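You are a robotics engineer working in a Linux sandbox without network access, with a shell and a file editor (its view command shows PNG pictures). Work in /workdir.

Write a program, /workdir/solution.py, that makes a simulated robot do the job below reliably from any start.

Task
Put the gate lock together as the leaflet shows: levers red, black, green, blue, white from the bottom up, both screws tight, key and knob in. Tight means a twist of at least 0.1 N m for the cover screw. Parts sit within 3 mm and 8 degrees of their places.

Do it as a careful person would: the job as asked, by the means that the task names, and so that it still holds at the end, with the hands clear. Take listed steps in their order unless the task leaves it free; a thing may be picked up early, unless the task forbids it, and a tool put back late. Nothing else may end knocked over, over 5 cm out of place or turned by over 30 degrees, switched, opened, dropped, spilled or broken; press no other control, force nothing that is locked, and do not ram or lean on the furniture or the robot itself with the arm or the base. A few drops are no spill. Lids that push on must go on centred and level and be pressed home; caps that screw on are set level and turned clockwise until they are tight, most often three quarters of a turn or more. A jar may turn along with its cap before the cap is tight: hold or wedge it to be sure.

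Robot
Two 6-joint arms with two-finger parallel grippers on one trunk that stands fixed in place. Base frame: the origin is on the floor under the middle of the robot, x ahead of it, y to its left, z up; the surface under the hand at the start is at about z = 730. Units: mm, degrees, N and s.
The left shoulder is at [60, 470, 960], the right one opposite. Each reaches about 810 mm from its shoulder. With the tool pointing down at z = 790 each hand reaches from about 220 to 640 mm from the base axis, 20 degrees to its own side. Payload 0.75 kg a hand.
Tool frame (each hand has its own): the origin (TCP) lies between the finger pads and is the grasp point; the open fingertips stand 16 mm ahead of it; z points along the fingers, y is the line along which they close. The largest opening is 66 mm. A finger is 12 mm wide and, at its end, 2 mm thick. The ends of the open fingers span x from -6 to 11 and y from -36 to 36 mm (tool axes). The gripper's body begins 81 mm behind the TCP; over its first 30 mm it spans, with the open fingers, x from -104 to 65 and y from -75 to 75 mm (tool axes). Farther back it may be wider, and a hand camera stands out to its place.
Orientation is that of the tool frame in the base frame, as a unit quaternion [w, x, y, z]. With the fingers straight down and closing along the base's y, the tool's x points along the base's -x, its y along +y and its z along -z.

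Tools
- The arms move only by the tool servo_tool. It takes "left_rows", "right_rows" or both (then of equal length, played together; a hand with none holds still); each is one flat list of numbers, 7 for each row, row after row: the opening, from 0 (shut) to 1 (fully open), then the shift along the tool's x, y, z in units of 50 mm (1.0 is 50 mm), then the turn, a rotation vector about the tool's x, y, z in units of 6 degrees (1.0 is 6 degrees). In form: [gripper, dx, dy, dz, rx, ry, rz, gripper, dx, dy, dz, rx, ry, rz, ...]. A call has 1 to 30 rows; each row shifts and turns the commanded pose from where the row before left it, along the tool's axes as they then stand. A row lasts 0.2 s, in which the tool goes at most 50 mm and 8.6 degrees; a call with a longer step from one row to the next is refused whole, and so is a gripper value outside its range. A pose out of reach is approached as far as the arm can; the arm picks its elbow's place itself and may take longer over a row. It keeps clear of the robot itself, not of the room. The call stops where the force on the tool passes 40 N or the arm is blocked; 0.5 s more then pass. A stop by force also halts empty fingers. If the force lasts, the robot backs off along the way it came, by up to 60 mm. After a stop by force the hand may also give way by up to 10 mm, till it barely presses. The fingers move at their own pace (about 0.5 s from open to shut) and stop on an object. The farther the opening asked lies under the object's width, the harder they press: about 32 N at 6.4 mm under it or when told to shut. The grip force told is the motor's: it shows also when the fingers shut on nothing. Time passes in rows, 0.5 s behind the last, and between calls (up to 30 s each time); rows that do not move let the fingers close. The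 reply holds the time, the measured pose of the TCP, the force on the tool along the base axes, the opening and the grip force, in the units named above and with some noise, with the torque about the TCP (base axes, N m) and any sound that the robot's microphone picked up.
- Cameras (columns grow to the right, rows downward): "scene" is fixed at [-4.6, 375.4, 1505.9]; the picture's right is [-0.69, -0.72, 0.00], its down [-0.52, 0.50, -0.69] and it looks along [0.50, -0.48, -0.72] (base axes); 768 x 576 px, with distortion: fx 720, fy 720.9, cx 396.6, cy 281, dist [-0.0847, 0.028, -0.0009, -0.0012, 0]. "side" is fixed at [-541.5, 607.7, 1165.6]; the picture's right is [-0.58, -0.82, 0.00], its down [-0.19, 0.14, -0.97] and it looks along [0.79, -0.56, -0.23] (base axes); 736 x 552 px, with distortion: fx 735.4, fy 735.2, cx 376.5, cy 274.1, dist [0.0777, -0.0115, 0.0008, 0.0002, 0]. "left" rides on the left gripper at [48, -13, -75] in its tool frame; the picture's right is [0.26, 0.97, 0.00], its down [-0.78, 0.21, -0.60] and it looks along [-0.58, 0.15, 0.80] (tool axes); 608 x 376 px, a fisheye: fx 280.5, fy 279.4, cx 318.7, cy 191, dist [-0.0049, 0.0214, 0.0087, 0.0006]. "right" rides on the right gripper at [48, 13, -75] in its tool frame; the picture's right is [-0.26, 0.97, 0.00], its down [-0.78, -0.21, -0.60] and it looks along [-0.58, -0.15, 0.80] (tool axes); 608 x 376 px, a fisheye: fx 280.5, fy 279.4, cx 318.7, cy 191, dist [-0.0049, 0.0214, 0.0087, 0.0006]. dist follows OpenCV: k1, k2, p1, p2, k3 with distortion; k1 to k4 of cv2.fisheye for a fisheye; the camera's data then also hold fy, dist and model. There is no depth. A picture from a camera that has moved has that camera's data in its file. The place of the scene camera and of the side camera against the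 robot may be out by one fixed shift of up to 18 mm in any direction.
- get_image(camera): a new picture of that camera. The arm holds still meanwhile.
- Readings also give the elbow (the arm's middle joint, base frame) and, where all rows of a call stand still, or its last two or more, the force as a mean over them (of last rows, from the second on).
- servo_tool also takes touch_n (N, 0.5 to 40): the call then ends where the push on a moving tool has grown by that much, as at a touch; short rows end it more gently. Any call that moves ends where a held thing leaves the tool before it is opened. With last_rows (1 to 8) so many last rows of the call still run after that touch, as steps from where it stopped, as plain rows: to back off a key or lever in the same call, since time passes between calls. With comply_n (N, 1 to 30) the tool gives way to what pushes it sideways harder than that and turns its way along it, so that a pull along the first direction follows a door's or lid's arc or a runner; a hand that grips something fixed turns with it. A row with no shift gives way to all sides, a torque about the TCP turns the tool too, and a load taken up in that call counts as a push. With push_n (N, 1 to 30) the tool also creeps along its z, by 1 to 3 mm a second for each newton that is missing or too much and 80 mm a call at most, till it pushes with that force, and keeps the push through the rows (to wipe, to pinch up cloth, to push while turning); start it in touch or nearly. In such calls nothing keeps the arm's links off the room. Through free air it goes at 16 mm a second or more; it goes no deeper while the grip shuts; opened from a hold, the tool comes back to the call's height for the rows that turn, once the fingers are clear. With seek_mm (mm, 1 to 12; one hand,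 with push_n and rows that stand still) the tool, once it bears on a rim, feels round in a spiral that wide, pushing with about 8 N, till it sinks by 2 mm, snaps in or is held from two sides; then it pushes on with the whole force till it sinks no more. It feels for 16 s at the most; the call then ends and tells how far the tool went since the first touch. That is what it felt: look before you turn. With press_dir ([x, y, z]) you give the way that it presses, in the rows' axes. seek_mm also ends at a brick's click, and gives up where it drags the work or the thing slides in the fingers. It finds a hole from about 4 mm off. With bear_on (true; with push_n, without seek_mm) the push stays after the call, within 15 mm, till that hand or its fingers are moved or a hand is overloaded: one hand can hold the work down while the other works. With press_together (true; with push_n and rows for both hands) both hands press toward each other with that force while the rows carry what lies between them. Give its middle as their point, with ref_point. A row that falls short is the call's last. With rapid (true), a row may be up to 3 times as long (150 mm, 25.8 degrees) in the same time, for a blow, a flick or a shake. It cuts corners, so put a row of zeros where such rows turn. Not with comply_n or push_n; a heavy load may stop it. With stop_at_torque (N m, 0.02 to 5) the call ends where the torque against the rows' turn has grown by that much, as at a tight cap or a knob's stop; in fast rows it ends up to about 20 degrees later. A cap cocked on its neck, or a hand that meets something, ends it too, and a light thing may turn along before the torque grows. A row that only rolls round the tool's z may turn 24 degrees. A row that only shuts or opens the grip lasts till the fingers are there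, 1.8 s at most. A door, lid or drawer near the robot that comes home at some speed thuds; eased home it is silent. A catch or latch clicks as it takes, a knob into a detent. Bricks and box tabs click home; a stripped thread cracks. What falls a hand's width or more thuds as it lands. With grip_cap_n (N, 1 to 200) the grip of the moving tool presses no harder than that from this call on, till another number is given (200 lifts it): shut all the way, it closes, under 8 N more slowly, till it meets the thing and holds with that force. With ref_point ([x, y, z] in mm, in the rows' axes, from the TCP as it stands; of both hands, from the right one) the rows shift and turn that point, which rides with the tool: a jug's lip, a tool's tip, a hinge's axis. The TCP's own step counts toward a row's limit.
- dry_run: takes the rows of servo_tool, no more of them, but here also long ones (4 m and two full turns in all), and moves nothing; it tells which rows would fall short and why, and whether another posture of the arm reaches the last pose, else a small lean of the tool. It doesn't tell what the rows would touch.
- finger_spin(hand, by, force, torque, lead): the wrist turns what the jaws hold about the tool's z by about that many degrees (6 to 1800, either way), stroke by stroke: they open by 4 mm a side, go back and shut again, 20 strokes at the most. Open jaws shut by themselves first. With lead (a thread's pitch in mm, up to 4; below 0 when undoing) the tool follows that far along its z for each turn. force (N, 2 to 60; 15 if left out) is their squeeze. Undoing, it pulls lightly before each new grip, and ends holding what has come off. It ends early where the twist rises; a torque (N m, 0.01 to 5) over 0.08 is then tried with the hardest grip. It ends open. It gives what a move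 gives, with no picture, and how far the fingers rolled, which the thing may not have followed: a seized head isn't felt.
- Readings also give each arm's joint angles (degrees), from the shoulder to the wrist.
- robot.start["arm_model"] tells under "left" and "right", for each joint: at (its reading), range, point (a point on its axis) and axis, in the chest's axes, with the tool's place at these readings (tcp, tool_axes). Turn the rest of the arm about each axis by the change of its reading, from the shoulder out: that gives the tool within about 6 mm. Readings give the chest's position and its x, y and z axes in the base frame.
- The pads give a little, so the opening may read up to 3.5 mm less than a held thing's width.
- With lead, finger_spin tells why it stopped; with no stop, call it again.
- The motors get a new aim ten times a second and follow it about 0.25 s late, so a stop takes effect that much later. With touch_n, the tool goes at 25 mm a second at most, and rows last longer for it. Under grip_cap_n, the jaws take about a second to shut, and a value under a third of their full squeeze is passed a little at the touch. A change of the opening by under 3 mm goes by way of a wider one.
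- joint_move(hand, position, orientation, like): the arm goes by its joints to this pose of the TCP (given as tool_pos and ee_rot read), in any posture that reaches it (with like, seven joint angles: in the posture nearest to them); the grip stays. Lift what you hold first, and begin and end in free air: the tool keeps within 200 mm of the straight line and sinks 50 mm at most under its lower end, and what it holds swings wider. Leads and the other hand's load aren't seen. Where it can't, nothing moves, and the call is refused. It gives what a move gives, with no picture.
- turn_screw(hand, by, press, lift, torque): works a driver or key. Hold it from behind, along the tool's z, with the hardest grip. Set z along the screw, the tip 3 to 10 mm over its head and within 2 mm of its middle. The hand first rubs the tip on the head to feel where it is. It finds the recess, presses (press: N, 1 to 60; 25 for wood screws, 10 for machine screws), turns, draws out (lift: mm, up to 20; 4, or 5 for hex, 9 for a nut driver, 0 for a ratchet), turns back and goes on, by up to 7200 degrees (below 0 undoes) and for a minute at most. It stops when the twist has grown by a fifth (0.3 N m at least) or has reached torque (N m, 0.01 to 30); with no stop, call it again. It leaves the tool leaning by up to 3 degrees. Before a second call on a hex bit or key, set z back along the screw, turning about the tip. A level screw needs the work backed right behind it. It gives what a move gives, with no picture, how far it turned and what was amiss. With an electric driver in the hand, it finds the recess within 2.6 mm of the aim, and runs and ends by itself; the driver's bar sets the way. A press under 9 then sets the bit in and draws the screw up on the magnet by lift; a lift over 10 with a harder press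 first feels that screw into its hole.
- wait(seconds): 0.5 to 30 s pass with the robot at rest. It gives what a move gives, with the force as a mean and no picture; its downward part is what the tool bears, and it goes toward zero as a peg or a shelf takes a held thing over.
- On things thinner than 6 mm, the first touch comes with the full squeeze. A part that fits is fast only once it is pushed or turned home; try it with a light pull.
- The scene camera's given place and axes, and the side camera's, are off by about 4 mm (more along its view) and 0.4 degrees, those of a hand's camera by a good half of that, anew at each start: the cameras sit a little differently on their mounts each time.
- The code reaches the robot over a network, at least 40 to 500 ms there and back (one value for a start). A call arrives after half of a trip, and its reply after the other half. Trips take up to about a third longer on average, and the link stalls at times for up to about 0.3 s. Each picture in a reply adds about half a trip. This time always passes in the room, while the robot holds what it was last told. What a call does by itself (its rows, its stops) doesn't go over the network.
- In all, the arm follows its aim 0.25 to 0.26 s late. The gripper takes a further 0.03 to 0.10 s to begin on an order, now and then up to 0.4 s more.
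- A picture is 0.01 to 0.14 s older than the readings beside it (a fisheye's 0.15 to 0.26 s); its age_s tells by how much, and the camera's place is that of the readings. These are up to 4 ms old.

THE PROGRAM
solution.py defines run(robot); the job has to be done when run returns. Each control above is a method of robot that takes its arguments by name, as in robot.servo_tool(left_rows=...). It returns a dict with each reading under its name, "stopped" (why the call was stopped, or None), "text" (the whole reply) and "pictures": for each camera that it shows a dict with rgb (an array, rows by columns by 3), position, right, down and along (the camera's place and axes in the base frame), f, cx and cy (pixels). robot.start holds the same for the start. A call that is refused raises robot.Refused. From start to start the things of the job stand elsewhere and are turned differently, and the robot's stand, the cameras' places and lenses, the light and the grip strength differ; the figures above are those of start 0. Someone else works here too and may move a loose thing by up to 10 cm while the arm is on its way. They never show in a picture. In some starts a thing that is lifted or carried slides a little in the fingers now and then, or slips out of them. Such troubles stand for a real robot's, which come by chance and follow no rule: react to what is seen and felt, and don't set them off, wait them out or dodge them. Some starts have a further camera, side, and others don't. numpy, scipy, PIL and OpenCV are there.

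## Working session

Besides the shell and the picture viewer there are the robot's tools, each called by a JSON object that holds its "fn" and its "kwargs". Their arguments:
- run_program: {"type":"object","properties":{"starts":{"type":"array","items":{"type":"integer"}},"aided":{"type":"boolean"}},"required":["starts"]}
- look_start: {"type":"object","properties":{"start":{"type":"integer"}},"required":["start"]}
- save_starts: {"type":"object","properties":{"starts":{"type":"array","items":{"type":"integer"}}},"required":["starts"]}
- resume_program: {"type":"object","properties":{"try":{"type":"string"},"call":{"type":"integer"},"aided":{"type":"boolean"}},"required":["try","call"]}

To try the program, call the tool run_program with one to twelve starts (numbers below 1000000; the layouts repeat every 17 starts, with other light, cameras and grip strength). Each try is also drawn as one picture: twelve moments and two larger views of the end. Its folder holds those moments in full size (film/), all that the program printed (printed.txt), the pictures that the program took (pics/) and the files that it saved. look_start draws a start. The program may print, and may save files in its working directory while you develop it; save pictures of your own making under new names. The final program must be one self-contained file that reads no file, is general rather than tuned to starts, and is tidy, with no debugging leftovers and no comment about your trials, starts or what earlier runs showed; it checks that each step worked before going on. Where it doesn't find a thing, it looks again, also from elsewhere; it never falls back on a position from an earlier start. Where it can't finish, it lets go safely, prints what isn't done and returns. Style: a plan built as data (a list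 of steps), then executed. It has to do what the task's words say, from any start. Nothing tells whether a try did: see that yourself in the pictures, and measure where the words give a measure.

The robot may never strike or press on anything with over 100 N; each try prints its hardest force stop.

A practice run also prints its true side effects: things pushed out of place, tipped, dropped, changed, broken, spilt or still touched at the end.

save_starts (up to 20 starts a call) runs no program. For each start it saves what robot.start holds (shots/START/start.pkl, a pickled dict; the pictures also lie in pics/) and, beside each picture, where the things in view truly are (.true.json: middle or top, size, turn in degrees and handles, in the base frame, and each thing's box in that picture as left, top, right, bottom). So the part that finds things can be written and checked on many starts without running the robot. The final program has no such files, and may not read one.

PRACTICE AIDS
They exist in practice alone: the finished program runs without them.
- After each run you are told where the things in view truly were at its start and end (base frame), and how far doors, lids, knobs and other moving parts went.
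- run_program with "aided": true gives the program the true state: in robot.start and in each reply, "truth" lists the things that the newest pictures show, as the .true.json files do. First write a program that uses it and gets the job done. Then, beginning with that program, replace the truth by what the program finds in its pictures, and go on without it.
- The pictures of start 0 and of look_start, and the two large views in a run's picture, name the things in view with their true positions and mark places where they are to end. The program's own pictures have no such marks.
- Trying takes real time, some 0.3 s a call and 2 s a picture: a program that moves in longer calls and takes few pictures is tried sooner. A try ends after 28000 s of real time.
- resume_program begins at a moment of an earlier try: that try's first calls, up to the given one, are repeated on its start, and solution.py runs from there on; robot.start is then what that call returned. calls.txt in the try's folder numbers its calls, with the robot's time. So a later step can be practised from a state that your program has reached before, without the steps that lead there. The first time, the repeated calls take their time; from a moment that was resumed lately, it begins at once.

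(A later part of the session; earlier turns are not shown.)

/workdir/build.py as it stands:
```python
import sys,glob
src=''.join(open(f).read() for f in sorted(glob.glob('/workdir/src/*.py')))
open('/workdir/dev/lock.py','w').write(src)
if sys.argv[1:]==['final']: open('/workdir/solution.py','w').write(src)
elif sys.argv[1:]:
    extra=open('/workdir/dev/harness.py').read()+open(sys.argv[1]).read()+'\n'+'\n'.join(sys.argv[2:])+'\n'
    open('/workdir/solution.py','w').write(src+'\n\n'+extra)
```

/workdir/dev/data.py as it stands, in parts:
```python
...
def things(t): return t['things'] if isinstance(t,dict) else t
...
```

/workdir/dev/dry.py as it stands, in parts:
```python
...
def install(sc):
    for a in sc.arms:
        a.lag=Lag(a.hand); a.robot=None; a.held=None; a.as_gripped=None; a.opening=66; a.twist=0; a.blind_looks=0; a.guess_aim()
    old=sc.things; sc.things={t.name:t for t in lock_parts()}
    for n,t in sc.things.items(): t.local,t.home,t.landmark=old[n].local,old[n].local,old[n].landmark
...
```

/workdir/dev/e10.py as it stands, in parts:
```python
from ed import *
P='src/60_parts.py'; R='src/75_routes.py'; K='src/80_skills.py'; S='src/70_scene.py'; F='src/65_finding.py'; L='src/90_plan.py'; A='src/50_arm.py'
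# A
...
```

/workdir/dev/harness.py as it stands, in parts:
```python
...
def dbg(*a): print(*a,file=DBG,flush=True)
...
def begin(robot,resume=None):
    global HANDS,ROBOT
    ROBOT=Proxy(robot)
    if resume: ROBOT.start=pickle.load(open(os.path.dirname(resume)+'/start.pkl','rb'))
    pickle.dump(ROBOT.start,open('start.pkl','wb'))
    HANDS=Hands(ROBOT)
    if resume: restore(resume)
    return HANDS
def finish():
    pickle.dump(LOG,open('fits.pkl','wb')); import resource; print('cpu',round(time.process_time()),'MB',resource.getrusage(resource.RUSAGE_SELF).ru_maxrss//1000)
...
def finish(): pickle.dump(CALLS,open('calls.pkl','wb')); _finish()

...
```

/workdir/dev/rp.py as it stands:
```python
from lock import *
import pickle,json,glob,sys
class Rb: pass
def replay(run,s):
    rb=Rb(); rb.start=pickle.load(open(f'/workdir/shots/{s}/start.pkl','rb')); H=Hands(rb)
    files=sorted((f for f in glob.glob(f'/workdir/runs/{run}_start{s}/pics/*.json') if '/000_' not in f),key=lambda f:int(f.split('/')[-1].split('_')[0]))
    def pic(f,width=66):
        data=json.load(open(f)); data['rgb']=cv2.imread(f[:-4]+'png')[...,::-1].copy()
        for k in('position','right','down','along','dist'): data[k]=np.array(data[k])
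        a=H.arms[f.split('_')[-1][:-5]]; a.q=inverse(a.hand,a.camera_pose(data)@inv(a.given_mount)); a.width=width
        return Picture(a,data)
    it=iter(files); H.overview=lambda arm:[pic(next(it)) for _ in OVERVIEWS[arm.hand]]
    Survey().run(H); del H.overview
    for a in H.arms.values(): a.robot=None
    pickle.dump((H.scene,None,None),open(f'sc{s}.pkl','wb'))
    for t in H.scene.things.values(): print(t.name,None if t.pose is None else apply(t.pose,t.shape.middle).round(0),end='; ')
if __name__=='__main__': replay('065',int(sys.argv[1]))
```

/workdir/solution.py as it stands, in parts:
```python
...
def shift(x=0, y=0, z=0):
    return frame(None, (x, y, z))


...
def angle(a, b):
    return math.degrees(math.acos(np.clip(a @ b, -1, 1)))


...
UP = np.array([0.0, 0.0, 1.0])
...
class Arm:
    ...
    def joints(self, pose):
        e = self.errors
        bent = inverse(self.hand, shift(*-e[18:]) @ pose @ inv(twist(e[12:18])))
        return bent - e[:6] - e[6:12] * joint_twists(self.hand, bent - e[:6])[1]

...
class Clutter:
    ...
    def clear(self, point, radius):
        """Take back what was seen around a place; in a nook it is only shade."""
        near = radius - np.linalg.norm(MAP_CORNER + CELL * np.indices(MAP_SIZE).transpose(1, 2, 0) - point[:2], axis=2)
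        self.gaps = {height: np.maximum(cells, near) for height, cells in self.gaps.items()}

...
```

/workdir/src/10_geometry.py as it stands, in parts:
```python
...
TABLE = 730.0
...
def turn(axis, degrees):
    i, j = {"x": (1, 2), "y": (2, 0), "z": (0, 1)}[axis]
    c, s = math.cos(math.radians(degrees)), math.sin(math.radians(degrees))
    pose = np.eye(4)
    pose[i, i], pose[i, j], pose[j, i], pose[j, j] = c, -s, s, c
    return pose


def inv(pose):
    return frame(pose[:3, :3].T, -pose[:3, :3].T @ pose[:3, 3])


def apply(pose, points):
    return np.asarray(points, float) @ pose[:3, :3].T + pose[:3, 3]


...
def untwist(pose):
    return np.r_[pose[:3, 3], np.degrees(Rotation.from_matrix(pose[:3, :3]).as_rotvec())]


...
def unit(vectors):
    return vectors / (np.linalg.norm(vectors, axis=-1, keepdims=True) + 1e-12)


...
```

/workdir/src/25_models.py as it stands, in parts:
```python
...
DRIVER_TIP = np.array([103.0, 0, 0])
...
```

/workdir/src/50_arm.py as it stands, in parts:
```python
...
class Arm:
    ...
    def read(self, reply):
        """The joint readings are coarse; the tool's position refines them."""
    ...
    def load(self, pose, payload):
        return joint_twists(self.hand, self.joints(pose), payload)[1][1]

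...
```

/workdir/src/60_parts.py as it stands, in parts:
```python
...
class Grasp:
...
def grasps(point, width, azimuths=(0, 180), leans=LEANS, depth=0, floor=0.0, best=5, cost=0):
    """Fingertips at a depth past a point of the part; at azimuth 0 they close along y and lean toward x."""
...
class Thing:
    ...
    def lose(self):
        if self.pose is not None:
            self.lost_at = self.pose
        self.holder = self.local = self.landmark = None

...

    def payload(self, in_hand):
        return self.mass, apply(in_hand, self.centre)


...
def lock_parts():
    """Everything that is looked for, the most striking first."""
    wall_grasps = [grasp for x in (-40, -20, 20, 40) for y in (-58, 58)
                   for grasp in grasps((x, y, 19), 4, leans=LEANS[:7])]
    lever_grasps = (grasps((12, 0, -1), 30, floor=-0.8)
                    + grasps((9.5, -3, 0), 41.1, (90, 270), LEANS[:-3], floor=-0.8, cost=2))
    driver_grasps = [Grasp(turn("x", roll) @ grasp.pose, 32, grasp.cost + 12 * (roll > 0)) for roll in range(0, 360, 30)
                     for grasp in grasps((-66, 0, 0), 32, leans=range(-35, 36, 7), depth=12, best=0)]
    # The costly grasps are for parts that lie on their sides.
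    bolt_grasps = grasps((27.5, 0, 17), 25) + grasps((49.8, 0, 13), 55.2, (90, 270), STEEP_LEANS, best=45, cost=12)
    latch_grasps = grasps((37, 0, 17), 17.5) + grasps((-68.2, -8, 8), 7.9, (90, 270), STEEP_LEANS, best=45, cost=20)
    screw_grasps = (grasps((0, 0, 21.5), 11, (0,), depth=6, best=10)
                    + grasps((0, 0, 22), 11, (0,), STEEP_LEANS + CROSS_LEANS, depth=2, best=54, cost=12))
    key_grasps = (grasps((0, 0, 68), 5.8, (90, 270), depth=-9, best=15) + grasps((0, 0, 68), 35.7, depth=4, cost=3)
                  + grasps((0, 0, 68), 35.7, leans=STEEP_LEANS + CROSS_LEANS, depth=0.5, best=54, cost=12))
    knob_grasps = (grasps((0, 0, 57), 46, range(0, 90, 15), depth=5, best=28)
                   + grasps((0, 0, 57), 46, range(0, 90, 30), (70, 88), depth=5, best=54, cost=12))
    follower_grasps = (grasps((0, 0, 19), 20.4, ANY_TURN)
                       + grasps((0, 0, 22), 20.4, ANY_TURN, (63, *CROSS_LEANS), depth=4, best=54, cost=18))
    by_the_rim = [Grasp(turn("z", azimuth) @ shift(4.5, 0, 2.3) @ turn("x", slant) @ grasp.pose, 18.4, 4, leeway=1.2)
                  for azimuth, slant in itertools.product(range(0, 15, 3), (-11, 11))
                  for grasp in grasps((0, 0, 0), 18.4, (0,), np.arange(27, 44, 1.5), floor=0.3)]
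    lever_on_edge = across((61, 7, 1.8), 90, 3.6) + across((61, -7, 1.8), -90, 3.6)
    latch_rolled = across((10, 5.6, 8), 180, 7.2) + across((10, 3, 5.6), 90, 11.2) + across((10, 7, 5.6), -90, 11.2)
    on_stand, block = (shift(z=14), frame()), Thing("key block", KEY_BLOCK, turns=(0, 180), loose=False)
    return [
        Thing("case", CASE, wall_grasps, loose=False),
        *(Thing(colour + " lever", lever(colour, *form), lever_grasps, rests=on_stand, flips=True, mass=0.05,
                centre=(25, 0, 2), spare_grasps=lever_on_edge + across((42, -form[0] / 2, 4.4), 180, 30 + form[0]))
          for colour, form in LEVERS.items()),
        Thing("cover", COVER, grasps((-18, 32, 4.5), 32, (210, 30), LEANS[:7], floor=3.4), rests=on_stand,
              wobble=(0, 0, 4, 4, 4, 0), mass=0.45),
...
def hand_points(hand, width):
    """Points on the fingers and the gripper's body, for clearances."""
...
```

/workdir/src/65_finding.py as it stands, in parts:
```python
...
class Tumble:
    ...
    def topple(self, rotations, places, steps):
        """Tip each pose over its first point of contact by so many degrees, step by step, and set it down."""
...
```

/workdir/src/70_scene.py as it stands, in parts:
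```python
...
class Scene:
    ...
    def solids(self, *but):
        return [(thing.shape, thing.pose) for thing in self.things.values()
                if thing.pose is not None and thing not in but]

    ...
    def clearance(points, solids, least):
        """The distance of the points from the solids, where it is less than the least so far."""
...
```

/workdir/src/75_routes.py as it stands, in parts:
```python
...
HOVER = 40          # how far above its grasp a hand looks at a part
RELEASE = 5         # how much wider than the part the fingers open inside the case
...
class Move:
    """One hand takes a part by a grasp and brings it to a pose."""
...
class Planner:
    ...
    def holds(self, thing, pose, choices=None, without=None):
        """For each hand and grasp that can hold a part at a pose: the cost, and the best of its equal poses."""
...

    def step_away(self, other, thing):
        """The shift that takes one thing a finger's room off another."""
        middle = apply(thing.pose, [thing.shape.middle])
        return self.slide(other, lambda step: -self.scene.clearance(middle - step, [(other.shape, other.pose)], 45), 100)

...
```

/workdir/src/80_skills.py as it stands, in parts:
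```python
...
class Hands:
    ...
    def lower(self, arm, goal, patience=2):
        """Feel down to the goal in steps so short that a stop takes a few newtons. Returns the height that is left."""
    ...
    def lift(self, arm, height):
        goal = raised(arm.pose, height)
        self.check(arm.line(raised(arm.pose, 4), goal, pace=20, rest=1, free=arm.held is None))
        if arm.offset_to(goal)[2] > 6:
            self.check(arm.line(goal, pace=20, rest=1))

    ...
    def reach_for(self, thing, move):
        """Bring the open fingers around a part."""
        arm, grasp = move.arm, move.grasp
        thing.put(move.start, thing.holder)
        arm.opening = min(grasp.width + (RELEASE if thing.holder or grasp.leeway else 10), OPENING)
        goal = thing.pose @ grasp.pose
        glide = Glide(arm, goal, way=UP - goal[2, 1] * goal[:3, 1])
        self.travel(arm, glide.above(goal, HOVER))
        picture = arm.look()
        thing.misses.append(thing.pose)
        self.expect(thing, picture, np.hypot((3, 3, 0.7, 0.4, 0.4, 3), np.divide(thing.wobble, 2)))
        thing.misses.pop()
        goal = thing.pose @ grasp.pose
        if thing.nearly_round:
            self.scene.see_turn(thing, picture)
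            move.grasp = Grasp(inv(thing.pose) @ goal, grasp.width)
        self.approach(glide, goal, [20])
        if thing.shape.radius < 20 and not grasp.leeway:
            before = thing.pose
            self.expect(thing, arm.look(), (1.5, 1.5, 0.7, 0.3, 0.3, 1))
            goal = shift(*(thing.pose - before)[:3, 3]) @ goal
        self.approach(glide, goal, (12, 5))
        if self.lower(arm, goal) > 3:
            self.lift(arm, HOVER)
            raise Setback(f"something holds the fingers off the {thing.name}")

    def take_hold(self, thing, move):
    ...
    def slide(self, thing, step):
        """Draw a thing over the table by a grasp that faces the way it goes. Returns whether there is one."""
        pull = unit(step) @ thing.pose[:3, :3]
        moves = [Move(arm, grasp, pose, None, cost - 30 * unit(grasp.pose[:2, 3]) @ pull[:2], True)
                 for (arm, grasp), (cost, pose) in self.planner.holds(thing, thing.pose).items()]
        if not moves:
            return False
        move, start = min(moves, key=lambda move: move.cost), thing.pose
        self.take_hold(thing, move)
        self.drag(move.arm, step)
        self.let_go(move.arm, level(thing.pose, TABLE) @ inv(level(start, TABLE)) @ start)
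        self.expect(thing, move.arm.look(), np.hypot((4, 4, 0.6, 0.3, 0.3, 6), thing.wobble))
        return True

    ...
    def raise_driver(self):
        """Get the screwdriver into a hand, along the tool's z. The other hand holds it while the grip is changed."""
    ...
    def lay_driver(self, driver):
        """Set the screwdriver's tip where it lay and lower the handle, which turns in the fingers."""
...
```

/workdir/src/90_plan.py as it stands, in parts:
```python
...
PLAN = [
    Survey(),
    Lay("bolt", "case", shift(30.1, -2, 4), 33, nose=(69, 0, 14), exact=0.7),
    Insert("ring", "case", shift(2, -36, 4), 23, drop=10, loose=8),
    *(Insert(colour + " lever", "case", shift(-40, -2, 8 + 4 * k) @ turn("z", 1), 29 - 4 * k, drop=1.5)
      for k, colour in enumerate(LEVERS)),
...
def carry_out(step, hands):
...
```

```bash
cd /workdir/dev; export OMP_NUM_THREADS=1; (timeout 60 python3 rp.py 204 > d3.txt 2>&1 &) ; python3 - <<'E'
def sub(f,a,b):
    s=open('/workdir/src/'+f).read(); assert s.count(a)==1,(f,a,s.count(a)); open('/workdir/src/'+f,'w').write(s.replace(a,b))
sub('60_parts.py','''    driver_grasps = [Grasp(turn("x", roll) @ grasp.pose, 32, grasp.cost + 12 * (roll > 0)) for roll in range(0, 360, 30)
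                     for grasp in grasps((-66, 0, 0), 32, leans=range(-35, 36, 7), depth=12, best=0)]
''','''    driver_grasps = [Grasp(turn("x", roll) @ grasp.pose, 32, grasp.cost + min(abs(roll), 24) / 2)
                     for roll in (-15, -9, 9, 15, *range(0, 360, 30))
                     for grasp in grasps((-66, 0, 0), 32, leans=range(-35, 36, 7), depth=12 - roll % 2 * abs(roll) / 7,
                                         best=0)]
'''.replace('''    driver_grasps = [Grasp(turn("x", roll) @ grasp.pose, 32, grasp.cost + min(abs(roll), 24) / 2)
                     for roll in (-15, -9, 9, 15, *range(0, 360, 30))
                     for grasp in grasps((-66, 0, 0), 32, leans=range(-35, 36, 7), depth=12 - roll % 2 * abs(roll) / 7,
                                         best=0)]
''','''    driver_rolls = [(roll, 12) for roll in range(0, 360, 30)] + [(-9, 11), (9, 11), (-15, 9.5), (15, 9.5)]
    driver_grasps = [Grasp(turn("x", roll) @ grasp.pose, 32, grasp.cost + min(abs(roll) / 2, 12))
                     for roll, depth in driver_rolls
                     for grasp in grasps((-66, 0, 0), 32, leans=range(-35, 36, 7), depth=depth, best=0)]
'''))
sub('80_skills.py','''        pull = unit(step) @ thing.pose[:3, :3]
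        moves = [Move(arm, grasp, pose, None, cost - 30 * unit(grasp.pose[:2, 3]) @ pull[:2], True)
                 for (arm, grasp), (cost, pose) in self.planner.holds(thing, thing.pose).items()]
        if not moves:
            return False
        move, start = min(moves, key=lambda move: move.cost), thing.pose
        self.take_hold(thing, move)
''','''        move, start = self.planner.pull(thing, step), thing.pose
        if move is None:
            return False
        self.take_hold(thing, move)
''')
sub('80_skills.py','''Draw a thing over the table by a grasp that faces the way it goes. Returns whether there is one.''','''Draw a thing over the table. Returns whether there is a grasp for that.''')
sub('75_routes.py','''    def step_away(self''','''    def pull(self, thing, step):
        """The hold for sliding a thing: it faces the way it goes, and the hand keeps off what may topple."""
        tall = [(shape, pose) for shape, pose in self.scene.solids(thing)
                if apply(pose, shape.corners)[:, 2].max() > TABLE + 50]
        way, moves = (unit(step) @ thing.pose[:3, :3])[:2], []
        for (arm, grasp), (cost, pose) in self.holds(thing, thing.pose).items():
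            points = apply(pose @ grasp.pose, hand_points(arm.hand, grasp.width + 2 * RELEASE))
            room = self.scene.clearance(np.r_[points, points + step / 2, points + step], tall, 25)
            moves.append(Move(arm, grasp, pose, None, cost - 30 * unit(grasp.pose[:2, 3]) @ way - 3 * room, True))
        return min(moves, key=lambda move: move.cost, default=None)

    def step_away(self''')
sub('80_skills.py','''        if self.lower(arm, goal) > 3:
            self.lift(arm, HOVER)
''','''        if self.lower(arm, goal) > 3 + 2 * grasp.leeway:
            self.lift(arm, HOVER)
            thing.avoid(grasp)
''')
sub('60_parts.py','''    def payload(self, in_hand):''','''    def avoid(self, failed):
        """Other grasps are to be tried before this one and its like."""
        for grasp in self.grasps:
            grasp.cost += 3 * (np.linalg.norm(untwist(inv(failed.pose) @ grasp.pose)) < 5)

    def payload(self, in_hand):''')
E
cd ..; python3 build.py; sed -n '/def lay_driver/,$p' src/80_skills.py; cat dev/x0.py; cat dev/harness.py; cd dev; sleep 8; cat > q3.py <<'E'
from dry import *
SC,_,_=pickle.load(open('sc204.pkl','rb')); install(SC); pl=Planner(SC); c=SC.things['case']; step=np.array([-32,-63,0.]); k=SC.things['knob']
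for n in ['bolt','latch']: SC.things[n].lose()
way=(unit(step)@c.pose[:3,:3])[:2]
old=min(((cost-30*unit(g.pose[:2,3])@way,a,g,p) for (a,g),(cost,p) in pl.holds(c,c.pose).items()),key=lambda e:e[0])[1:]
m=pl.pull(c,step)
for a,g,p in (old,(m.arm,m.grasp,m.start)):
    print(a.hand,g.pose[:3,3].round(),g.pose[:3,2].round(2),SC.clearance(apply(p@g.pose,hand_points(a.hand,14))+step,[(k.shape,k.pose)],50))
E
(timeout 40 python3 dry.py 205 x > d1.txt 2>&1 & timeout 40 python3 q3.py > d2.txt 2>&1; wait); cat d1.txt d2.txt
```

```text
    def lay_driver(self, driver):
        """Set the screwdriver's tip where it lay and lower the handle, which turns in the fingers."""
        arm, tool = driver.holder, self.driver_hold
        spot, tip = apply(self.driver_home, DRIVER_TIP), apply(driver.local, DRIVER_TIP)
        lying = PADS + unit(apply(inv(tool), spot) - PADS) * np.linalg.norm(tip - PADS)
        path = [shift(*spot) @ pose for pose in self.planner.swing(tool, lying)[::-1]]
        self.travel(arm, raised(path[0], 25))
        self.check(arm.line(raised(path[0], 8)))
        height = self.lower(arm, raised(path[0], -8), 1) - 8
        self.check(arm.line(*(raised(pose, height - 3) for pose in path[:-1]), raised(path[-1], 5), pace=15, rest=1,
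                            free=False))
        self.lower(arm, path[-1])
        self.let_go(arm, self.driver_home)
        if not self.scene.see(driver, arm.look(), (8, 8, 1, 0.3, 1, 4)):
            driver.lose()

    def recover(self):
        """After a setback: note a part that has slipped out, and come clear of the work."""
        for arm in self.scene.arms:
            arm.send([], rest=1)
            if arm.held is not None and arm.width < max(arm.held_width / 3, 1.5):
                back = arm.offset_to(arm.came_from)
                arm.held.put(shift(*back * 60 / max(120, np.linalg.norm(back))) @ arm.held.pose)
                arm.held.lose()
                arm.hold(None)
            if arm.held is None and arm.opening < arm.width - 2:
                arm.grip(arm.width + RELEASE)
            if arm.pose[2, 3] < TABLE + 110:
                arm.line(raised(arm.pose, HOVER), pace=20, rest=1)


def grips(arm, width):
    return max(width - 4.5, 1.5) < arm.width < width + 2


def squared_up(local, grasp):
    """A part's pose in the hand once the closing fingers have centred it."""
    x, _, z, _, swing, _ = untwist(inv(FINGERTIP) @ local @ grasp.pose @ FINGERTIP)
    return FINGERTIP @ twist(np.array([x, 0, z, 0, swing, 0])) @ inv(grasp.pose @ FINGERTIP)

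import pickle, sys, types, time, os, io, traceback
np.set_printoptions(precision=2,suppress=True,linewidth=200)
LOG=[]; STATE={'calls':0}
_m=types.ModuleType('solmod'); sys.modules['solmod']=_m
for _k,_v in list(globals().items()):
    if isinstance(_v,type) and _v.__module__==__name__:
        _v.__module__='solmod'; setattr(_m,_k,_v)
DBG=open('dbg.txt','w'); PICS=open('fitpics.bin','wb')
def dbg(*a): print(*a,file=DBG,flush=True)
T0=time.time(); LIMIT=40
class Timeout(BaseException): pass
class Proxy:
    def __init__(s,r): s.r=r; s.start=r.start; s.Refused=r.Refused; s.truth={}; s.note(r.start); s.t=r.start.get('time',0)
    def note(s,r):
        t=r.get('truth')
        if t is None: return
        s.last=t['things'] if isinstance(t,dict) else t
        for x in s.last:
            k=x['name']
            if k=='cover screw': k=next(n for n in ('cover screw','cover screw2','x') if n=='x' or n not in s.truth or np.linalg.norm(np.array(s.truth[n]['centre'])-x['centre'])<5)
            o=s.truth.get(k)
            if o and k!='x' and np.linalg.norm(np.array(o['centre'])-x['centre'])>4 and k not in STATE.get('own',k): dbg('  MOVED',k,o['centre'],x['centre'],o['yaw'],x['yaw'])
            s.truth[k]=x
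    def __getattr__(s,n):
        def f(**k):
            if time.time()-T0>60*LIMIT or os.path.exists('/workdir/STOP'): raise Timeout()
            r=getattr(s.r,n)(**k); STATE['calls']+=1; s.t=r.get('time',s.t)
            if n=='get_image': s.note(r)
            if n not in('get_image','servo_tool') or r.get('stopped') or 'sound' in r.get('text',''):
                dbg('  !!',n,STATE['calls'],r.get('stopped'),[l for l in r.get('text','').split('\n') if not l.startswith(('left_','right_','chest','time'))])
            return r
        return f
def shape_name(sh):
    for k,v in globals().items():
        if v is sh: return k
    return next((t.name for t in HANDS.scene.things.values() if t.shape is sh),'?')
def packed(p):
    if not hasattr(p,'jpg'):
        b=cv2.imencode('.png',p.rgb)[1].tobytes(); p.jpg=(PICS.tell(),len(b)); PICS.write(b); PICS.flush()
    return p.jpg
_search=Guess.search
def search(self,pictures,*a,**k):
    if 'keep' in k: return _search(self,pictures,*a,**k)
    f=_search(self,pictures,*a,**k)
    if len(pictures)==1 and STATE.get('log'):
        p=pictures[0]; n=shape_name(self.shape)
        LOG.append(dict(call=STATE['calls'],name=n,rgb=packed(p),pose=p.pose,tool=p.tool,width=p.width,hand=p.arm.hand,guess=self.pose,pivot=self.pivot,sigma=self.sigma,solids=[(shape_name(a),b) for a,b in self.solids],fit=f.pose,score=f.score))
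        dbg(f'   #{len(LOG)-1} c{STATE["calls"]} {n} {f.score:.2f}/{f.support:.0f}',untwist(inv(self.pivot)@f.pose@inv(self.pose)@self.pivot))
    return f
Guess.search=search
def wrap(cls,name,after):
    g=getattr(cls,name)
    def f(self,*a,**k):
        r=g(self,*a,**k); after(self,r,*a,**k); return r
    setattr(cls,name,f)
wrap(Hands,'lower',lambda s,r,arm,goal,*a,**k:dbg('  lower',-arm.offset_to(goal),arm.force))
wrap(Hands,'grope',lambda s,r,arm,goal,left,rad:dbg('  grope',rad,r,round(left,1),-arm.offset_to(goal),arm.force))
wrap(Hands,'approach',lambda s,r,g,goal,hs:dbg('  approach',hs[-1],-g.offset(goal)-hs[-1]*g.way,untwist(inv(g.above(goal,hs[-1]))@g.arm.pose)[3:]))
wrap(Insert,'line_up',lambda s,r,h,g,b,goal:dbg('  lineup',-g.offset(goal()),g.arm.force,g.arm.q.round()))
wrap(Insert,'aim',lambda s,r,h,arm,b:dbg('  aim',untwist(inv(s.seat)@inv(b.pose)@arm.held.pose)))
wrap(Lay,'adjust',lambda s,r,h,g,b,goal:dbg('  adjusted',-g.offset(goal())@b.pose[:3,:3]))
wrap(Hands,'reach_for',lambda s,r,t,m:dbg('  reach',-m.arm.offset_to(t.pose@m.grasp.pose)))
wrap(Planner,'next_move',lambda s,m,t,g:dbg('  move',m and f'{m.arm.hand} lean {angle(m.grasp.pose[:3,2],-UP):.0f} w {m.grasp.width:.0f} cost {m.cost:.1f} {m.final} {m.start[:3,3]} {m.goal[:3,3]}'))
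wrap(Arm,'grip',lambda s,r,o,**k:dbg('  grip',s.hand,round(o,1),'->',s.width,s.reply[s.hand+'_finger_force']))
def checkpoint(k):
    sc=HANDS.scene
    def ref(x): return x and (x.hand if isinstance(x,Arm) else x.name)
    st=dict(calls=STATE['calls'],arms={h:{a:v for a,v in vars(x).items() if a not in('robot','held','first_picture')}|{'reply':None} for h,x in HANDS.arms.items()},
        things={n:(ref(t.holder),{a:getattr(t,a) for a in('local','landmark','lost_at','home','turned','misses','rests','wobble','loose')}) for n,t in sc.things.items()},
        sight=[(a.hand,*r) for a,*r in sc.calibration.sightings],cov=sc.calibration.covariance,lying=HANDS.driver_hold,dhome=HANDS.driver_home,extra={a:v for a,v in vars(sc).items() if a not in('arms','things','calibration','pictures')})
    import gzip; pickle.dump(st,gzip.open(f'ck{k}.pkl','wb',1))
def restore(path):
    import gzip; st=pickle.load(gzip.open(path,'rb')); sc=HANDS.scene; STATE['calls']=st['calls']; HANDS.driver_hold=st.get('lying'); HANDS.driver_home=st.get('dhome')
    for h,d in st['arms'].items(): vars(HANDS.arms[h]).update(d)
    for n,(holder,d) in st['things'].items():
        t=sc.things[n]; vars(t).update(d); t.holder=holder and (HANDS.arms.get(holder) or sc.things[holder])
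        if holder in('case','cover') and n!='case': sc.things[holder].fitted.append(t)
        if holder in HANDS.arms: HANDS.arms[holder].held=t
    sc.calibration.sightings=[(HANDS.arms[h],*r) for h,*r in st['sight']]; sc.calibration.covariance=st['cov']; vars(sc).update(st['extra'])
def truth_poses(T):
    out={}
    M={'lock case':('case',(0,0)),'dead bolt':('bolt',(0,0)),'bevelled latch':('latch',(0,-6)),'brass ward ring':('ring',(0,0)),
       'brass follower':('follower',(-2.7,0)),'lock cover plate':('cover',(0,0)),'gate key':('key',(0,0)),'brass door knob':('knob',(0,0)),
       'screwdriver':('screwdriver',(0,0)),'cover screw':('first screw',(0,0)),'cover screw2':('second screw',(0,0))}
    for c in LEVERS: M[c+'-marked lock lever']=(c+' lever',(27.5,-LEVERS[c][0]/2))
    for k,(n,o) in M.items():
        if k in T:
            t=T[k]; z=t['foot_top_z'][0] if n!='cover' else t['centre'][2]-7
            out[n]=shift(*t['centre'][:2],z)@turn('z',t['yaw'])@shift(-o[0],-o[1])
    return out
def begin(robot,resume=None):
    global HANDS,ROBOT
    ROBOT=Proxy(robot)
    if resume: ROBOT.start=pickle.load(open(os.path.dirname(resume)+'/start.pkl','rb'))
    pickle.dump(ROBOT.start,open('start.pkl','wb'))
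    HANDS=Hands(ROBOT)
    if resume: restore(resume)
    return HANDS
def finish():
    pickle.dump(LOG,open('fits.pkl','wb')); import resource; print('cpu',round(time.process_time()),'MB',resource.getrusage(resource.RUSAGE_SELF).ru_maxrss//1000)
CALLS=[]
_send=Arm.send
def send(self,aims,rest=0,**o):
    a0,q0,t0=self.aim.copy(),self.q.copy(),self.robot.t
    r=_send(self,aims,rest,**o)
    CALLS.append(dict(call=STATE['calls'],hand=self.hand,aim0=a0,q0=q0,aims=np.array(aims),rest=rest,q=self.q.copy(),t0=t0,t=self.robot.t,force=self.force,held=self.held and self.held.name,stopped=r,pose=self.pose,tag=STATE.get('tag'),lagstate=self.lag.state.copy(),direction=self.direction.copy(),torque=self.reply[self.hand+'_wrist_torque']))
    return r
Arm.send=send
_finish=finish
def finish(): pickle.dump(CALLS,open('calls.pkl','wb')); _finish()

wrap(Arm,'roll',lambda s,r,d,*a,**k:d>50 and dbg('  roll',d,(r or '')[:60],round(s.twist,3),round(s.q[5]),s.width,s.force,'before',[(x['centre'],x['yaw']) for x in ROBOT.last if x['name'] in('cover screw',) and x['centre'][2]>745]))
wrap(Scene,'see_seated',lambda s,r,t,p,seat:dbg('  seated',t.name,r,untwist(inv(seat)@t.local)))
wrap(Hands,'drag',lambda s,r,arm,step:dbg('  drag',step,arm.pose[:3,3],arm.force))
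wrap(Scene,'best_of',lambda s,r,t,*a:STATE.get('log') and dbg('  best',t.name,round(r[0],2),r[1] is not None and untwist(r[1])))
wrap(Scene,'find',lambda s,r,t,*a,**k:STATE.get('log') and dbg('  find',t.name,r,r and untwist(t.pose)))
wrap(Scene,'see_turn',lambda s,r,t,p,*a:dbg('  turn',round(heading(t.pose))))
def true_seat(step):
    '''true pose of the part against its seat, if the newest picture shows both'''
    name=getattr(step,'part',None); now={}
    for x in getattr(ROBOT,'last',[]): now.setdefault(x['name'],x)
    T=truth_poses(ROBOT.truth)
    if name is None or 'case' not in T: return ''
    if 'screw' in name: return [np.round([*apply(inv(T['case']),x['centre']),x['yaw']],1) for x in ROBOT.last if x['name']=='cover screw' and x['centre'][2]>745]
    if name not in T: return '?'
    return untwist(inv(T['case']@(shift(z=29.4) if step.base=='cover' else frame())@step.seat)@T[name])[[0,1,2,5]].round(1)
TRUE={'bolt':'dead bolt','latch':'bevelled latch','ring':'brass ward ring','follower':'brass follower','cover':'lock cover plate','key':'gate key','knob':'brass door knob'}
RESUME=None; STEPS=None; FAILS=1; VARIANT=0
def main(robot):
    H=begin(robot,RESUME); fails=0
    for k in STEPS or range(len(PLAN)):
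        st=PLAN[k]; checkpoint(k); dbg('STEP',k,st,'call',STATE['calls'],'t',H.robot.t,'wall',round(time.time()-T0)); part=getattr(st,'part','')
        STATE['own']=(TRUE.get(part),part.replace(' lever','-marked lock lever'))
        STATE['log']=k>0; c=STATE['calls']
        try: ok=carry_out(st,H)
        except Exception: ok=False; print(traceback.format_exc()[-600:])
        r=true_seat(st); dbg('  TRUE',k,part,r)
        if not ok:
            print('FAILED',k,'from call',c); fails+=1
            if fails>=FAILS or k in(0,11): break
            carry_out(Withdraw(),H)
    checkpoint(99); print('end',STATE['calls'],H.robot.t)
    carry_out(Withdraw(),H)
_recover=Hands.recover
def recover(s): dbg('  SETBACK',STATE['calls'],sys.exc_info()[1]); _recover(s)
Hands.recover=recover

def run(robot):
    try: main(robot)
    except Setback as e: print('setback',e)
    except Timeout: print('TIMEOUT',STATE['calls'])
    except Exception: print(traceback.format_exc())
    finish()
205 Dr:drag56 cov:r0/2 fir:l14/2 sec:r7/1 Ru:r0@557 Ru:r0@401 Ti:view250l35>r0@557>q-41 Ti:view250l35>r0@401>q-161 Pu: key:r28/2 kno:r28/1 Wi: {'calls': 286, 'rows': 1257, 'looks': 66} 9
Traceback (most recent call last):
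  File "/workdir/dev/q3.py", line 2, in <module>
    SC,_,_=pickle.load(open('sc204.pkl','rb')); install(SC); pl=Planner(SC); c=SC.things['case']; step=np.array([-32,-63,0.]); k=SC.things['knob']
                       ~~~~^^^^^^^^^^^^^^^^^^
FileNotFoundError: [Errno 2] No such file or directory: 'sc204.pkl'
```

```bash
cd /workdir; cat > dev/x20.py <<'E'

class Drv:
    def __str__(s): return 'driver'
    def run(s,h):
        d=h.raise_driver(); dbg('raised',apply(d.local,[DRIVER_TIP,(-66,0,0)]),h.driver_hold); h.lay_driver(d)
def run(robot):
    try:
        H=begin(robot); carry_out(PLAN[0],H); STATE['log']=True
        if H.scene.things['screwdriver'].pose[0,3]<275: print(carry_out(Drv(),H))
        else: print(carry_out(PLAN[2],H))
    except Timeout: print('TIMEOUT',STATE['calls'])
    except Exception: print(traceback.format_exc())
    finish()
E
python3 build.py dev/x20.py "LIMIT=3.2" "ATTEMPTS=4"; cd dev; cat d3.txt; OMP_NUM_THREADS=1 timeout 20 python3 q3.py
```

```text
Traceback (most recent call last):
  File "/workdir/dev/q3.py", line 2, in <module>
    SC,_,_=pickle.load(open('sc204.pkl','rb')); install(SC); pl=Planner(SC); c=SC.things['case']; step=np.array([-32,-63,0.]); k=SC.things['knob']
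                       ~~~~^^^^^^^^^^^^^^^^^^
FileNotFoundError: [Errno 2] No such file or directory: 'sc204.pkl'
```

{"fn": "run_program", "kwargs": {"starts": [200,205], "aided": true}}

```text
start 200: the program ran to its end; ended at 133 s after 57 calls; force stops 0; side effects: lk knob is still touched; picture: runs/068_start200/film.png
truly, at the start (base frame, mm): lock case middle [445.0, -129.0, 748.0], turned -70.0 degrees; dead bolt middle [445.0, -352.0, 742.0], turned -95.0 degrees; brass ward ring middle [634.0, -54.0, 734.0], turned -170.0 degrees; red-marked lock lever middle [454.0, 216.0, 746.0], turned -95.0 degrees; black-marked lock lever middle [301.0, 231.0, 746.0], turned -95.0 degrees; green-marked lock lever middle [507.0, 211.0, 746.0], turned -95.0 degrees; blue-marked lock lever middle [352.0, 226.0, 746.0], turned -95.0 degrees; white-marked lock lever middle [402.0, 221.0, 746.0], turned -95.0 degrees; bevelled latch middle [283.0, -248.0, 742.0], turned -95.0 degrees; brass follower middle [431.0, 135.0, 743.0], turned -118.0 degrees; lock cover plate middle [579.0, -383.0, 749.0], turned -99.0 degrees; gate key middle [575.0, -30.0, 779.0], turned -90.0 degrees; brass door knob middle [575.0, -130.0, 773.0], turned -90.0 degrees; cover screw middle [510.0, -3.0, 742.0], turned -110.0 degrees; cover screw middle [610.0, 185.0, 742.0], turned -149.0 degrees; cross screwdriver middle [305.0, -27.0, 745.0], turned -96.0 degrees
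truly, at the end (base frame, mm): lock case middle [445.0, -129.0, 748.0], turned -70.0 degrees; dead bolt middle [445.0, -352.0, 742.0], turned -95.0 degrees; brass ward ring middle [620.0, -40.0, 734.0], turned -168.0 degrees; red-marked lock lever middle [454.0, 216.0, 746.0], turned -95.0 degrees; black-marked lock lever middle [301.0, 231.0, 746.0], turned -95.0 degrees; green-marked lock lever middle [507.0, 211.0, 746.0], turned -95.0 degrees; blue-marked lock lever middle [352.0, 226.0, 746.0], turned -95.0 degrees; white-marked lock lever middle [402.0, 221.0, 746.0], turned -95.0 degrees; bevelled latch middle [283.0, -248.0, 742.0], turned -95.0 degrees; brass follower middle [431.0, 135.0, 743.0], turned -118.0 degrees; lock cover plate middle [579.0, -383.0, 749.0], turned -99.0 degrees; gate key middle [575.0, -30.0, 779.0], turned -90.0 degrees; brass door knob middle [576.0, -129.0, 774.0], turned -88.0 degrees; cover screw middle [510.0, -3.0, 742.0], turned -110.0 degrees; cover screw middle [610.0, 185.0, 742.0], turned -149.0 degrees; key block middle [575.0, -80.0, 745.0], turned -90.0 degrees
put the ring in: something holds the fingers off the ring
put the ring in: the fingers missed the ring
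TIMEOUT 57
cpu 77 MB 292

start 205: the program ran to its end; ended at 145 s after 56 calls; force stops 0; side effects: lk driver is still touched; picture: runs/068_start205/film.png
truly, at the start (base frame, mm): lock case middle [408.0, -64.0, 748.0], turned -86.0 degrees; dead bolt middle [362.0, -250.0, 742.0], turned 89.0 degrees; brass ward ring middle [570.0, 152.0, 734.0], turned 164.0 degrees; red-marked lock lever middle [447.0, 190.0, 746.0], turned -90.0 degrees; black-marked lock lever middle [293.0, 190.0, 746.0], turned -90.0 degrees; green-marked lock lever middle [500.0, 190.0, 746.0], turned -90.0 degrees; blue-marked lock lever middle [345.0, 190.0, 746.0], turned -90.0 degrees; white-marked lock lever middle [394.0, 190.0, 746.0], turned -90.0 degrees; bevelled latch middle [275.0, -320.0, 742.0], turned 64.0 degrees; brass follower middle [427.0, 281.0, 743.0], turned 91.0 degrees; lock cover plate middle [516.0, -306.0, 751.0], turned -88.0 degrees; gate key middle [527.0, -33.0, 779.0], turned -92.0 degrees; brass door knob middle [556.0, -80.0, 767.0], turned 178.0 degrees; cover screw middle [269.0, 35.0, 742.0], turned -116.0 degrees; cover screw middle [254.0, 125.0, 742.0], turned -74.0 degrees; cross screwdriver middle [250.0, -108.0, 745.0], turned -95.0 degrees
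truly, at the end (base frame, mm): lock case middle [408.0, -64.0, 748.0], turned -86.0 degrees; dead bolt middle [362.0, -250.0, 742.0], turned 89.0 degrees; brass ward ring middle [570.0, 152.0, 734.0], turned 164.0 degrees; red-marked lock lever middle [447.0, 190.0, 746.0], turned -90.0 degrees; black-marked lock lever middle [293.0, 190.0, 746.0], turned -90.0 degrees; green-marked lock lever middle [500.0, 190.0, 746.0], turned -90.0 degrees; blue-marked lock lever middle [345.0, 190.0, 746.0], turned -90.0 degrees; white-marked lock lever middle [394.0, 190.0, 746.0], turned -90.0 degrees; bevelled latch middle [275.0, -320.0, 742.0], turned 64.0 degrees; brass follower middle [427.0, 281.0, 743.0], turned 91.0 degrees; lock cover plate middle [516.0, -306.0, 751.0], turned -88.0 degrees; gate key middle [527.0, -33.0, 779.0], turned -92.0 degrees; brass door knob middle [556.0, -80.0, 767.0], turned 178.0 degrees; cover screw middle [269.0, 35.0, 742.0], turned -116.0 degrees; cover screw middle [254.0, 125.0, 742.0], turned -74.0 degrees; cross screwdriver middle [371.0, 7.0, 931.0], turned 123.0 degrees
TIMEOUT 56
cpu 40 MB 289
```

```bash
cd /workdir; cut -c1-200 runs/066_start200/dbg.txt | head -70; echo; cut -c1-200 runs/066_start205/dbg.txt | head -60
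```

```text
cut: runs/066_start200/dbg.txt: No such file or directory
cut: runs/066_start205/dbg.txt: No such file or directory
```

```bash
cd /workdir; python3 build.py final; cut -c1-170 runs/068_start200/dbg.txt | head -70; echo; cut -c1-170 runs/068_start205/dbg.txt | head -50; cd dev; cat d3.txt | tail -3; ls sc204.pkl; OMP_NUM_THREADS=1 timeout 15 python3 q3.py
```

```text
  move None
  move right lean 37 w 18 cost 10.4 True [635.57 -63.95 729.88] [ 413.09 -148.83  744.  ]
   #0 c22 RING 0.72/173 [-1.19  1.4  -0.45  0.02  0.06 -0.23]
   #1 c22 RING 0.72/173 [-1.24  1.41 -0.39  0.01  0.06 -0.66]
  approach 20 [-3.88  3.79  1.88] [-0.27 -0.16 -0.3 ]
  approach 5 [ 1.34 -2.58  2.05] [ 0.14 -0.13  0.34]
  lower [ 3.22 -1.79  6.15] [-3.4 -2.4  4.6]
  SETBACK 28 something holds the fingers off the ring
  move right lean 36 w 18 cost 14.7 True [633.88 -63.31 729.64] [ 413.09 -148.83  744.  ]
   #2 c33 RING 0.76/187 [ 0.09 -0.05 -0.3   0.01  0.05 -0.2 ]
   #3 c33 RING 0.77/188 [ 0.09 -0.05 -0.31  0.01  0.05 -0.75]
  approach 20 [ 0.56  0.9  -1.63] [ 0.18 -0.14 -0.23]
  approach 5 [-0.84 -0.32 -0.09] [-0.29  0.12  0.03]
  lower [2.14 1.24 3.34] [-4.2 -3.3  4.5]
  reach [2.14 1.24 3.34]
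  grip right 0 -> 0.0 21.4
  grip right 23.4 -> 23.1 0.1
  SETBACK 41 the fingers missed the ring
  best ring 0.64 [632. -60. 730.   0.   0.   0.]
  best ring 0.65 [ 632.33  -58.5   729.03    0.36    0.06 -115.04]
  find ring True [631.35 -58.81 729.83   0.    -0.    -0.1 ]
  move right lean 37 w 18 cost 12.8 True [631.35 -58.81 729.83] [ 413.09 -148.83  744.  ]
   #4 c50 RING 0.73/161 [-0.17  0.31 -0.38 -0.02  0.07 -0.01]
   #5 c50 RING 0.73/160 [-0.22  0.31 -0.36 -0.02  0.06  0.09]
  approach 20 [-2.19  2.27 -0.73] [-0.35 -0.03 -0.1 ]
  approach 5 [ 1.18 -0.79  1.51] [-0.1  -0.28  0.16]
  lower [2.84 1.32 5.14] [-2.5 -1.5  9.5]
  reach [2.84 1.32 5.14]
  grip right 0 -> 0.2 21.5
  grip right 23.4 -> 23.1 0.0

   #0 c22 DRIVER 0.69/377 [ 0.75 -0.1   0.37 -0.    0.31  0.07]
   #1 c22 DRIVER 0.68/373 [ 0.74 -0.11  0.34 -0.01  0.29  0.05]
  approach 20 [2.03 1.76 0.87] [ 0.2   0.08 -0.24]
  approach 5 [-1.13 -0.42 -0.49] [ 0.02  0.23 -0.08]
  lower [-0.14 -0.38 -0.22] [0.  0.3 1. ]
  reach [-0.14 -0.38 -0.22]
  grip right 0 -> 31.3 32.9
   #2 c29 DRIVER 0.59/339 [ 0.32 -0.26  0.04 -0.3   0.22 -0.7 ]
   #3 c29 DRIVER 0.59/339 [ 0.31 -0.22  0.09 -0.59  0.19 -0.71]
   #4 c31 DRIVER 0.55/318 [ 0.19 -0.27 -0.07 -0.34  0.63 -0.48]
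   #5 c31 DRIVER 0.58/329 [ 0.21 -0.21 -0.05 -0.7   0.68 -0.48]
   #6 c33 DRIVER 0.48/323 [ 2.65 -2.4  -0.94 -0.   -0.79  0.46]
   #7 c33 DRIVER 0.52/353 [ 4.55 -4.19 -1.87 -0.   -0.5  -0.19]
   #8 c35 DRIVER 0.49/363 [ 1.36 -0.78  0.12 -0.01  0.16 -0.27]
   #9 c35 DRIVER 0.49/364 [ 1.67 -1.04  0.02 -0.01  0.26 -0.44]
   #10 c37 DRIVER 0.48/364 [0.47 0.3  0.61 0.   0.02 0.23]
   #11 c37 DRIVER 0.48/366 [0.53 0.27 0.6  0.   0.03 0.21]
  grip left 0 -> 26.2 33.1
  grip right 51.3 -> 50.9 0.1
   #12 c42 DRIVER 0.41/316 [ 0.33 -0.39  1.22 -0.48  0.03 -0.05]
   #13 c42 DRIVER 0.43/334 [-0.3  -0.22  2.05 -0.7  -0.37  0.03]
   #14 c45 DRIVER 0.43/324 [ 0.23 -0.26  1.14 -0.14  0.27  0.57]
   #15 c45 DRIVER 0.45/349 [-0.61 -0.04  2.2  -0.25 -0.13  0.73]
   #16 c47 DRIVER 0.50/182 [-1.02  0.92 -0.26  0.    0.04  0.5 ]
   #17 c47 DRIVER 0.53/194 [-5.33  0.34  0.16  0.    0.09  0.8 ]
   #18 c49 DRIVER 0.45/196 [-3.09 -0.97 -0.21 -0.    0.37  0.21]
   #19 c49 DRIVER 0.49/208 [-4.54 -1.23 -0.13  0.01  0.68  0.43]
   #20 c51 DRIVER 0.47/232 [-0.06 -0.48  0.26 -0.    0.23  0.33]
   #21 c51 DRIVER 0.47/235 [-0.09 -0.49  0.26 -0.    0.28  0.38]
  grip right 0 -> 32.4 32.7
  grip left 46.1 -> 45.9 0.1
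   #22 c56 DRIVER 0.39/239 [ 0.75  0.35 -0.4   0.36  0.42 -0.05]
   #23 c56 DRIVER 0.41/242 [ 0.86  0.35 -0.55  0.37  0.38 -0.28]
raised [[  1.81  -0.63 170.77]
 [  0.06   0.44   1.79]] [[ -0.09  -0.98  -0.15 254.78]
 [ -0.99   0.08   0.09 -39.98]
 [ -0.08   0.16  -0.98 751.1 ]
 [  0.     0.     0.     1.  ]]
case [ 470. -100.  748.]; red lever [595. 211. 746.]; black lever [442. 204. 746.]; green lever [648. 214. 746.]; blue lever [493. 206. 746.]; white lever [543. 209. 746.]; cover [ 558. -351.  750.]; bolt [ 425. -330.  742.]; latch [ 336. -414.  742.]; knob [ 348. -246.  769.]; screwdriver [297.  12. 741.]; key block [ 621. -132.  745.]; key [612. -83. 779.]; follower [376. 141. 742.]; ring [557.   5. 734.]; first screw [362.  32. 743.]; second screw [384. -25. 742.]; sc204.pkl
right [ 49. -58.  33.] [-0.34  0.   -0.94] -15.184695661940669
right [ 20. -58.  35.] [ 0.24  0.   -0.97] 29.85443889201815
```

```bash
cd /workdir; python3 - <<'E'
def sub(f,a,b):
    s=open('/workdir/src/'+f).read(); assert s.count(a)==1,(f,a,s.count(a)); open('/workdir/src/'+f,'w').write(s.replace(a,b))
sub('80_skills.py','> 3 + 2 * grasp.leeway:','> 3:')
sub('60_parts.py','''    by_the_rim = [Grasp(turn("z", azimuth) @ shift(4.5, 0, 2.3) @ turn("x", slant) @ grasp.pose, 18.4, 4, leeway=1.2)
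                  for azimuth, slant in itertools.product(range(0, 15, 3), (-11, 11))
                  for grasp in grasps((0, 0, 0), 18.4, (0,), np.arange(27, 44, 1.5), floor=0.3)]
''','''    by_the_rim = [Grasp(turn("z", azimuth) @ shift(4.5, 0, 2.3) @ turn("x", slant) @ grasp.pose, 18.4,
                        4 + 2.6 * (lean - 27), leeway=1.2)
                  for azimuth, slant, lean in itertools.product(range(0, 15, 3), (-11, 11), np.arange(27, 44, 1.5))
                  for grasp in grasps((0, 0, 0), 18.4, (0,), (lean,), floor=0.3)]
''')
E
python3 build.py final; grep -c "dbg\|pickle\|open(" solution.py; awk 'length>122' solution.py | wc -l; cd dev; cat > q4.py <<'E'
from dry import *
SC,_,_=pickle.load(open('sc200.pkl','rb')); install(SC); pl=Planner(SC); r=SC.things['ring']; r.grasps+=r.spare_grasps; SC.clutter.clear(r.pose[:3,3],45)
for i in range(3):
    (a,g),(c,p)=next(iter(pl.holds(r,r.pose).items())); print(a.hand,round(angle(g.pose[:3,2],-UP),1),round(c,1),a.joints(p@g.pose).round(1)); r.avoid(g)
E
OMP_NUM_THREADS=1 timeout 20 python3 q4.py
```

```text
0
3
right 37.4 18.9 [32.9 68.7 41.1 15.3 32.7  0.8]
right 37.4 20.4 [32.9 68.7 41.1 15.3 32.7  0.8]
right 37.4 21.9 [32.9 68.7 41.1 15.3 32.7  0.8]
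```

```bash
cd /workdir; python3 - <<'E'
def sub(f,a,b):
    s=open('/workdir/src/'+f).read(); assert s.count(a)==1,(f,a,s.count(a)); open('/workdir/src/'+f,'w').write(s.replace(a,b))
sub('60_parts.py','''    by_the_rim = [Grasp(turn("z", azimuth) @ shift(4.5, 0, 2.3) @ turn("x", slant) @ grasp.pose, 18.4,
                        4 + 2.6 * (lean - 27), leeway=1.2)
                  for azimuth, slant, lean in itertools.product(range(0, 15, 3), (-11, 11), np.arange(27, 44, 1.5))
                  for grasp in grasps((0, 0, 0), 18.4, (0,), (lean,), floor=0.3)]
''','''    by_the_rim = [Grasp(turn("z", azimuth) @ shift(4.5, 0, 2.3) @ turn("x", slant) @ grasp.pose, 18.4, 4, leeway=1.2)
                  for azimuth, slant in itertools.product(range(0, 15, 3), (-11, 11))
                  for grasp in grasps((0, 0, 0), 18.4, (0,), np.arange(27, 44, 1.5), floor=0.3)]
''')
E
python3 build.py final; python3 -c "import solution; print(len(solution.lock_parts()))"; rm -rf __pycache__
```

```text
17
```

{"fn": "run_program", "kwargs": {"starts": [222]}}

```text
start 222: the program ran to its end; ended at 1021 s after 749 calls; force stops 0; side effects: none; picture: runs/069_start222/film.png
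truly, at the start (base frame, mm): lock case middle [408.0, -64.0, 748.0], turned -86.0 degrees; dead bolt middle [362.0, -250.0, 742.0], turned 89.0 degrees; brass ward ring middle [570.0, 152.0, 734.0], turned 164.0 degrees; red-marked lock lever middle [447.0, 190.0, 746.0], turned -90.0 degrees; black-marked lock lever middle [293.0, 190.0, 746.0], turned -90.0 degrees; green-marked lock lever middle [500.0, 190.0, 746.0], turned -90.0 degrees; blue-marked lock lever middle [345.0, 190.0, 746.0], turned -90.0 degrees; white-marked lock lever middle [394.0, 190.0, 746.0], turned -90.0 degrees; bevelled latch middle [275.0, -320.0, 742.0], turned 64.0 degrees; brass follower middle [427.0, 281.0, 743.0], turned 91.0 degrees; lock cover plate middle [516.0, -306.0, 751.0], turned -88.0 degrees; gate key middle [527.0, -33.0, 779.0], turned -92.0 degrees; brass door knob middle [556.0, -80.0, 767.0], turned 178.0 degrees; cover screw middle [269.0, 35.0, 742.0], turned -116.0 degrees; cover screw middle [254.0, 125.0, 742.0], turned -74.0 degrees; cross screwdriver middle [250.0, -108.0, 745.0], turned -95.0 degrees
truly, at the end (base frame, mm): lock case middle [369.0, -101.0, 748.0], turned -85.0 degrees; dead bolt middle [369.0, -131.0, 746.0], turned -85.0 degrees; brass ward ring middle [333.0, -106.0, 738.0], turned 108.0 degrees; red-marked lock lever middle [362.0, -88.0, 740.0], turned -84.0 degrees; black-marked lock lever middle [365.0, -88.0, 744.0], turned -84.0 degrees; green-marked lock lever middle [363.0, -88.0, 748.0], turned -84.0 degrees; blue-marked lock lever middle [364.0, -89.0, 752.0], turned -84.0 degrees; white-marked lock lever middle [361.0, -89.0, 756.0], turned -86.0 degrees; bevelled latch middle [410.0, -125.0, 746.0], turned -85.0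 degrees; brass follower middle [399.0, -76.0, 747.0], turned -84.0 degrees; lock cover plate middle [368.0, -100.0, 767.0], turned -85.0 degrees; gate key middle [333.0, -106.0, 786.0], turned -84.0 degrees; brass door knob middle [399.0, -79.0, 778.0], turned -175.0 degrees; cover screw middle [332.0, -170.0, 755.0], turned -153.0 degrees; cover screw middle [405.0, -29.0, 755.0], turned -38.0 degrees; lever rest middle [392.0, 190.0, 737.0], turned -90.0 degrees
put the red lever in: stopped in row 8 (left hand): the held thing left the tool; the commanded pose is now the measured one
```

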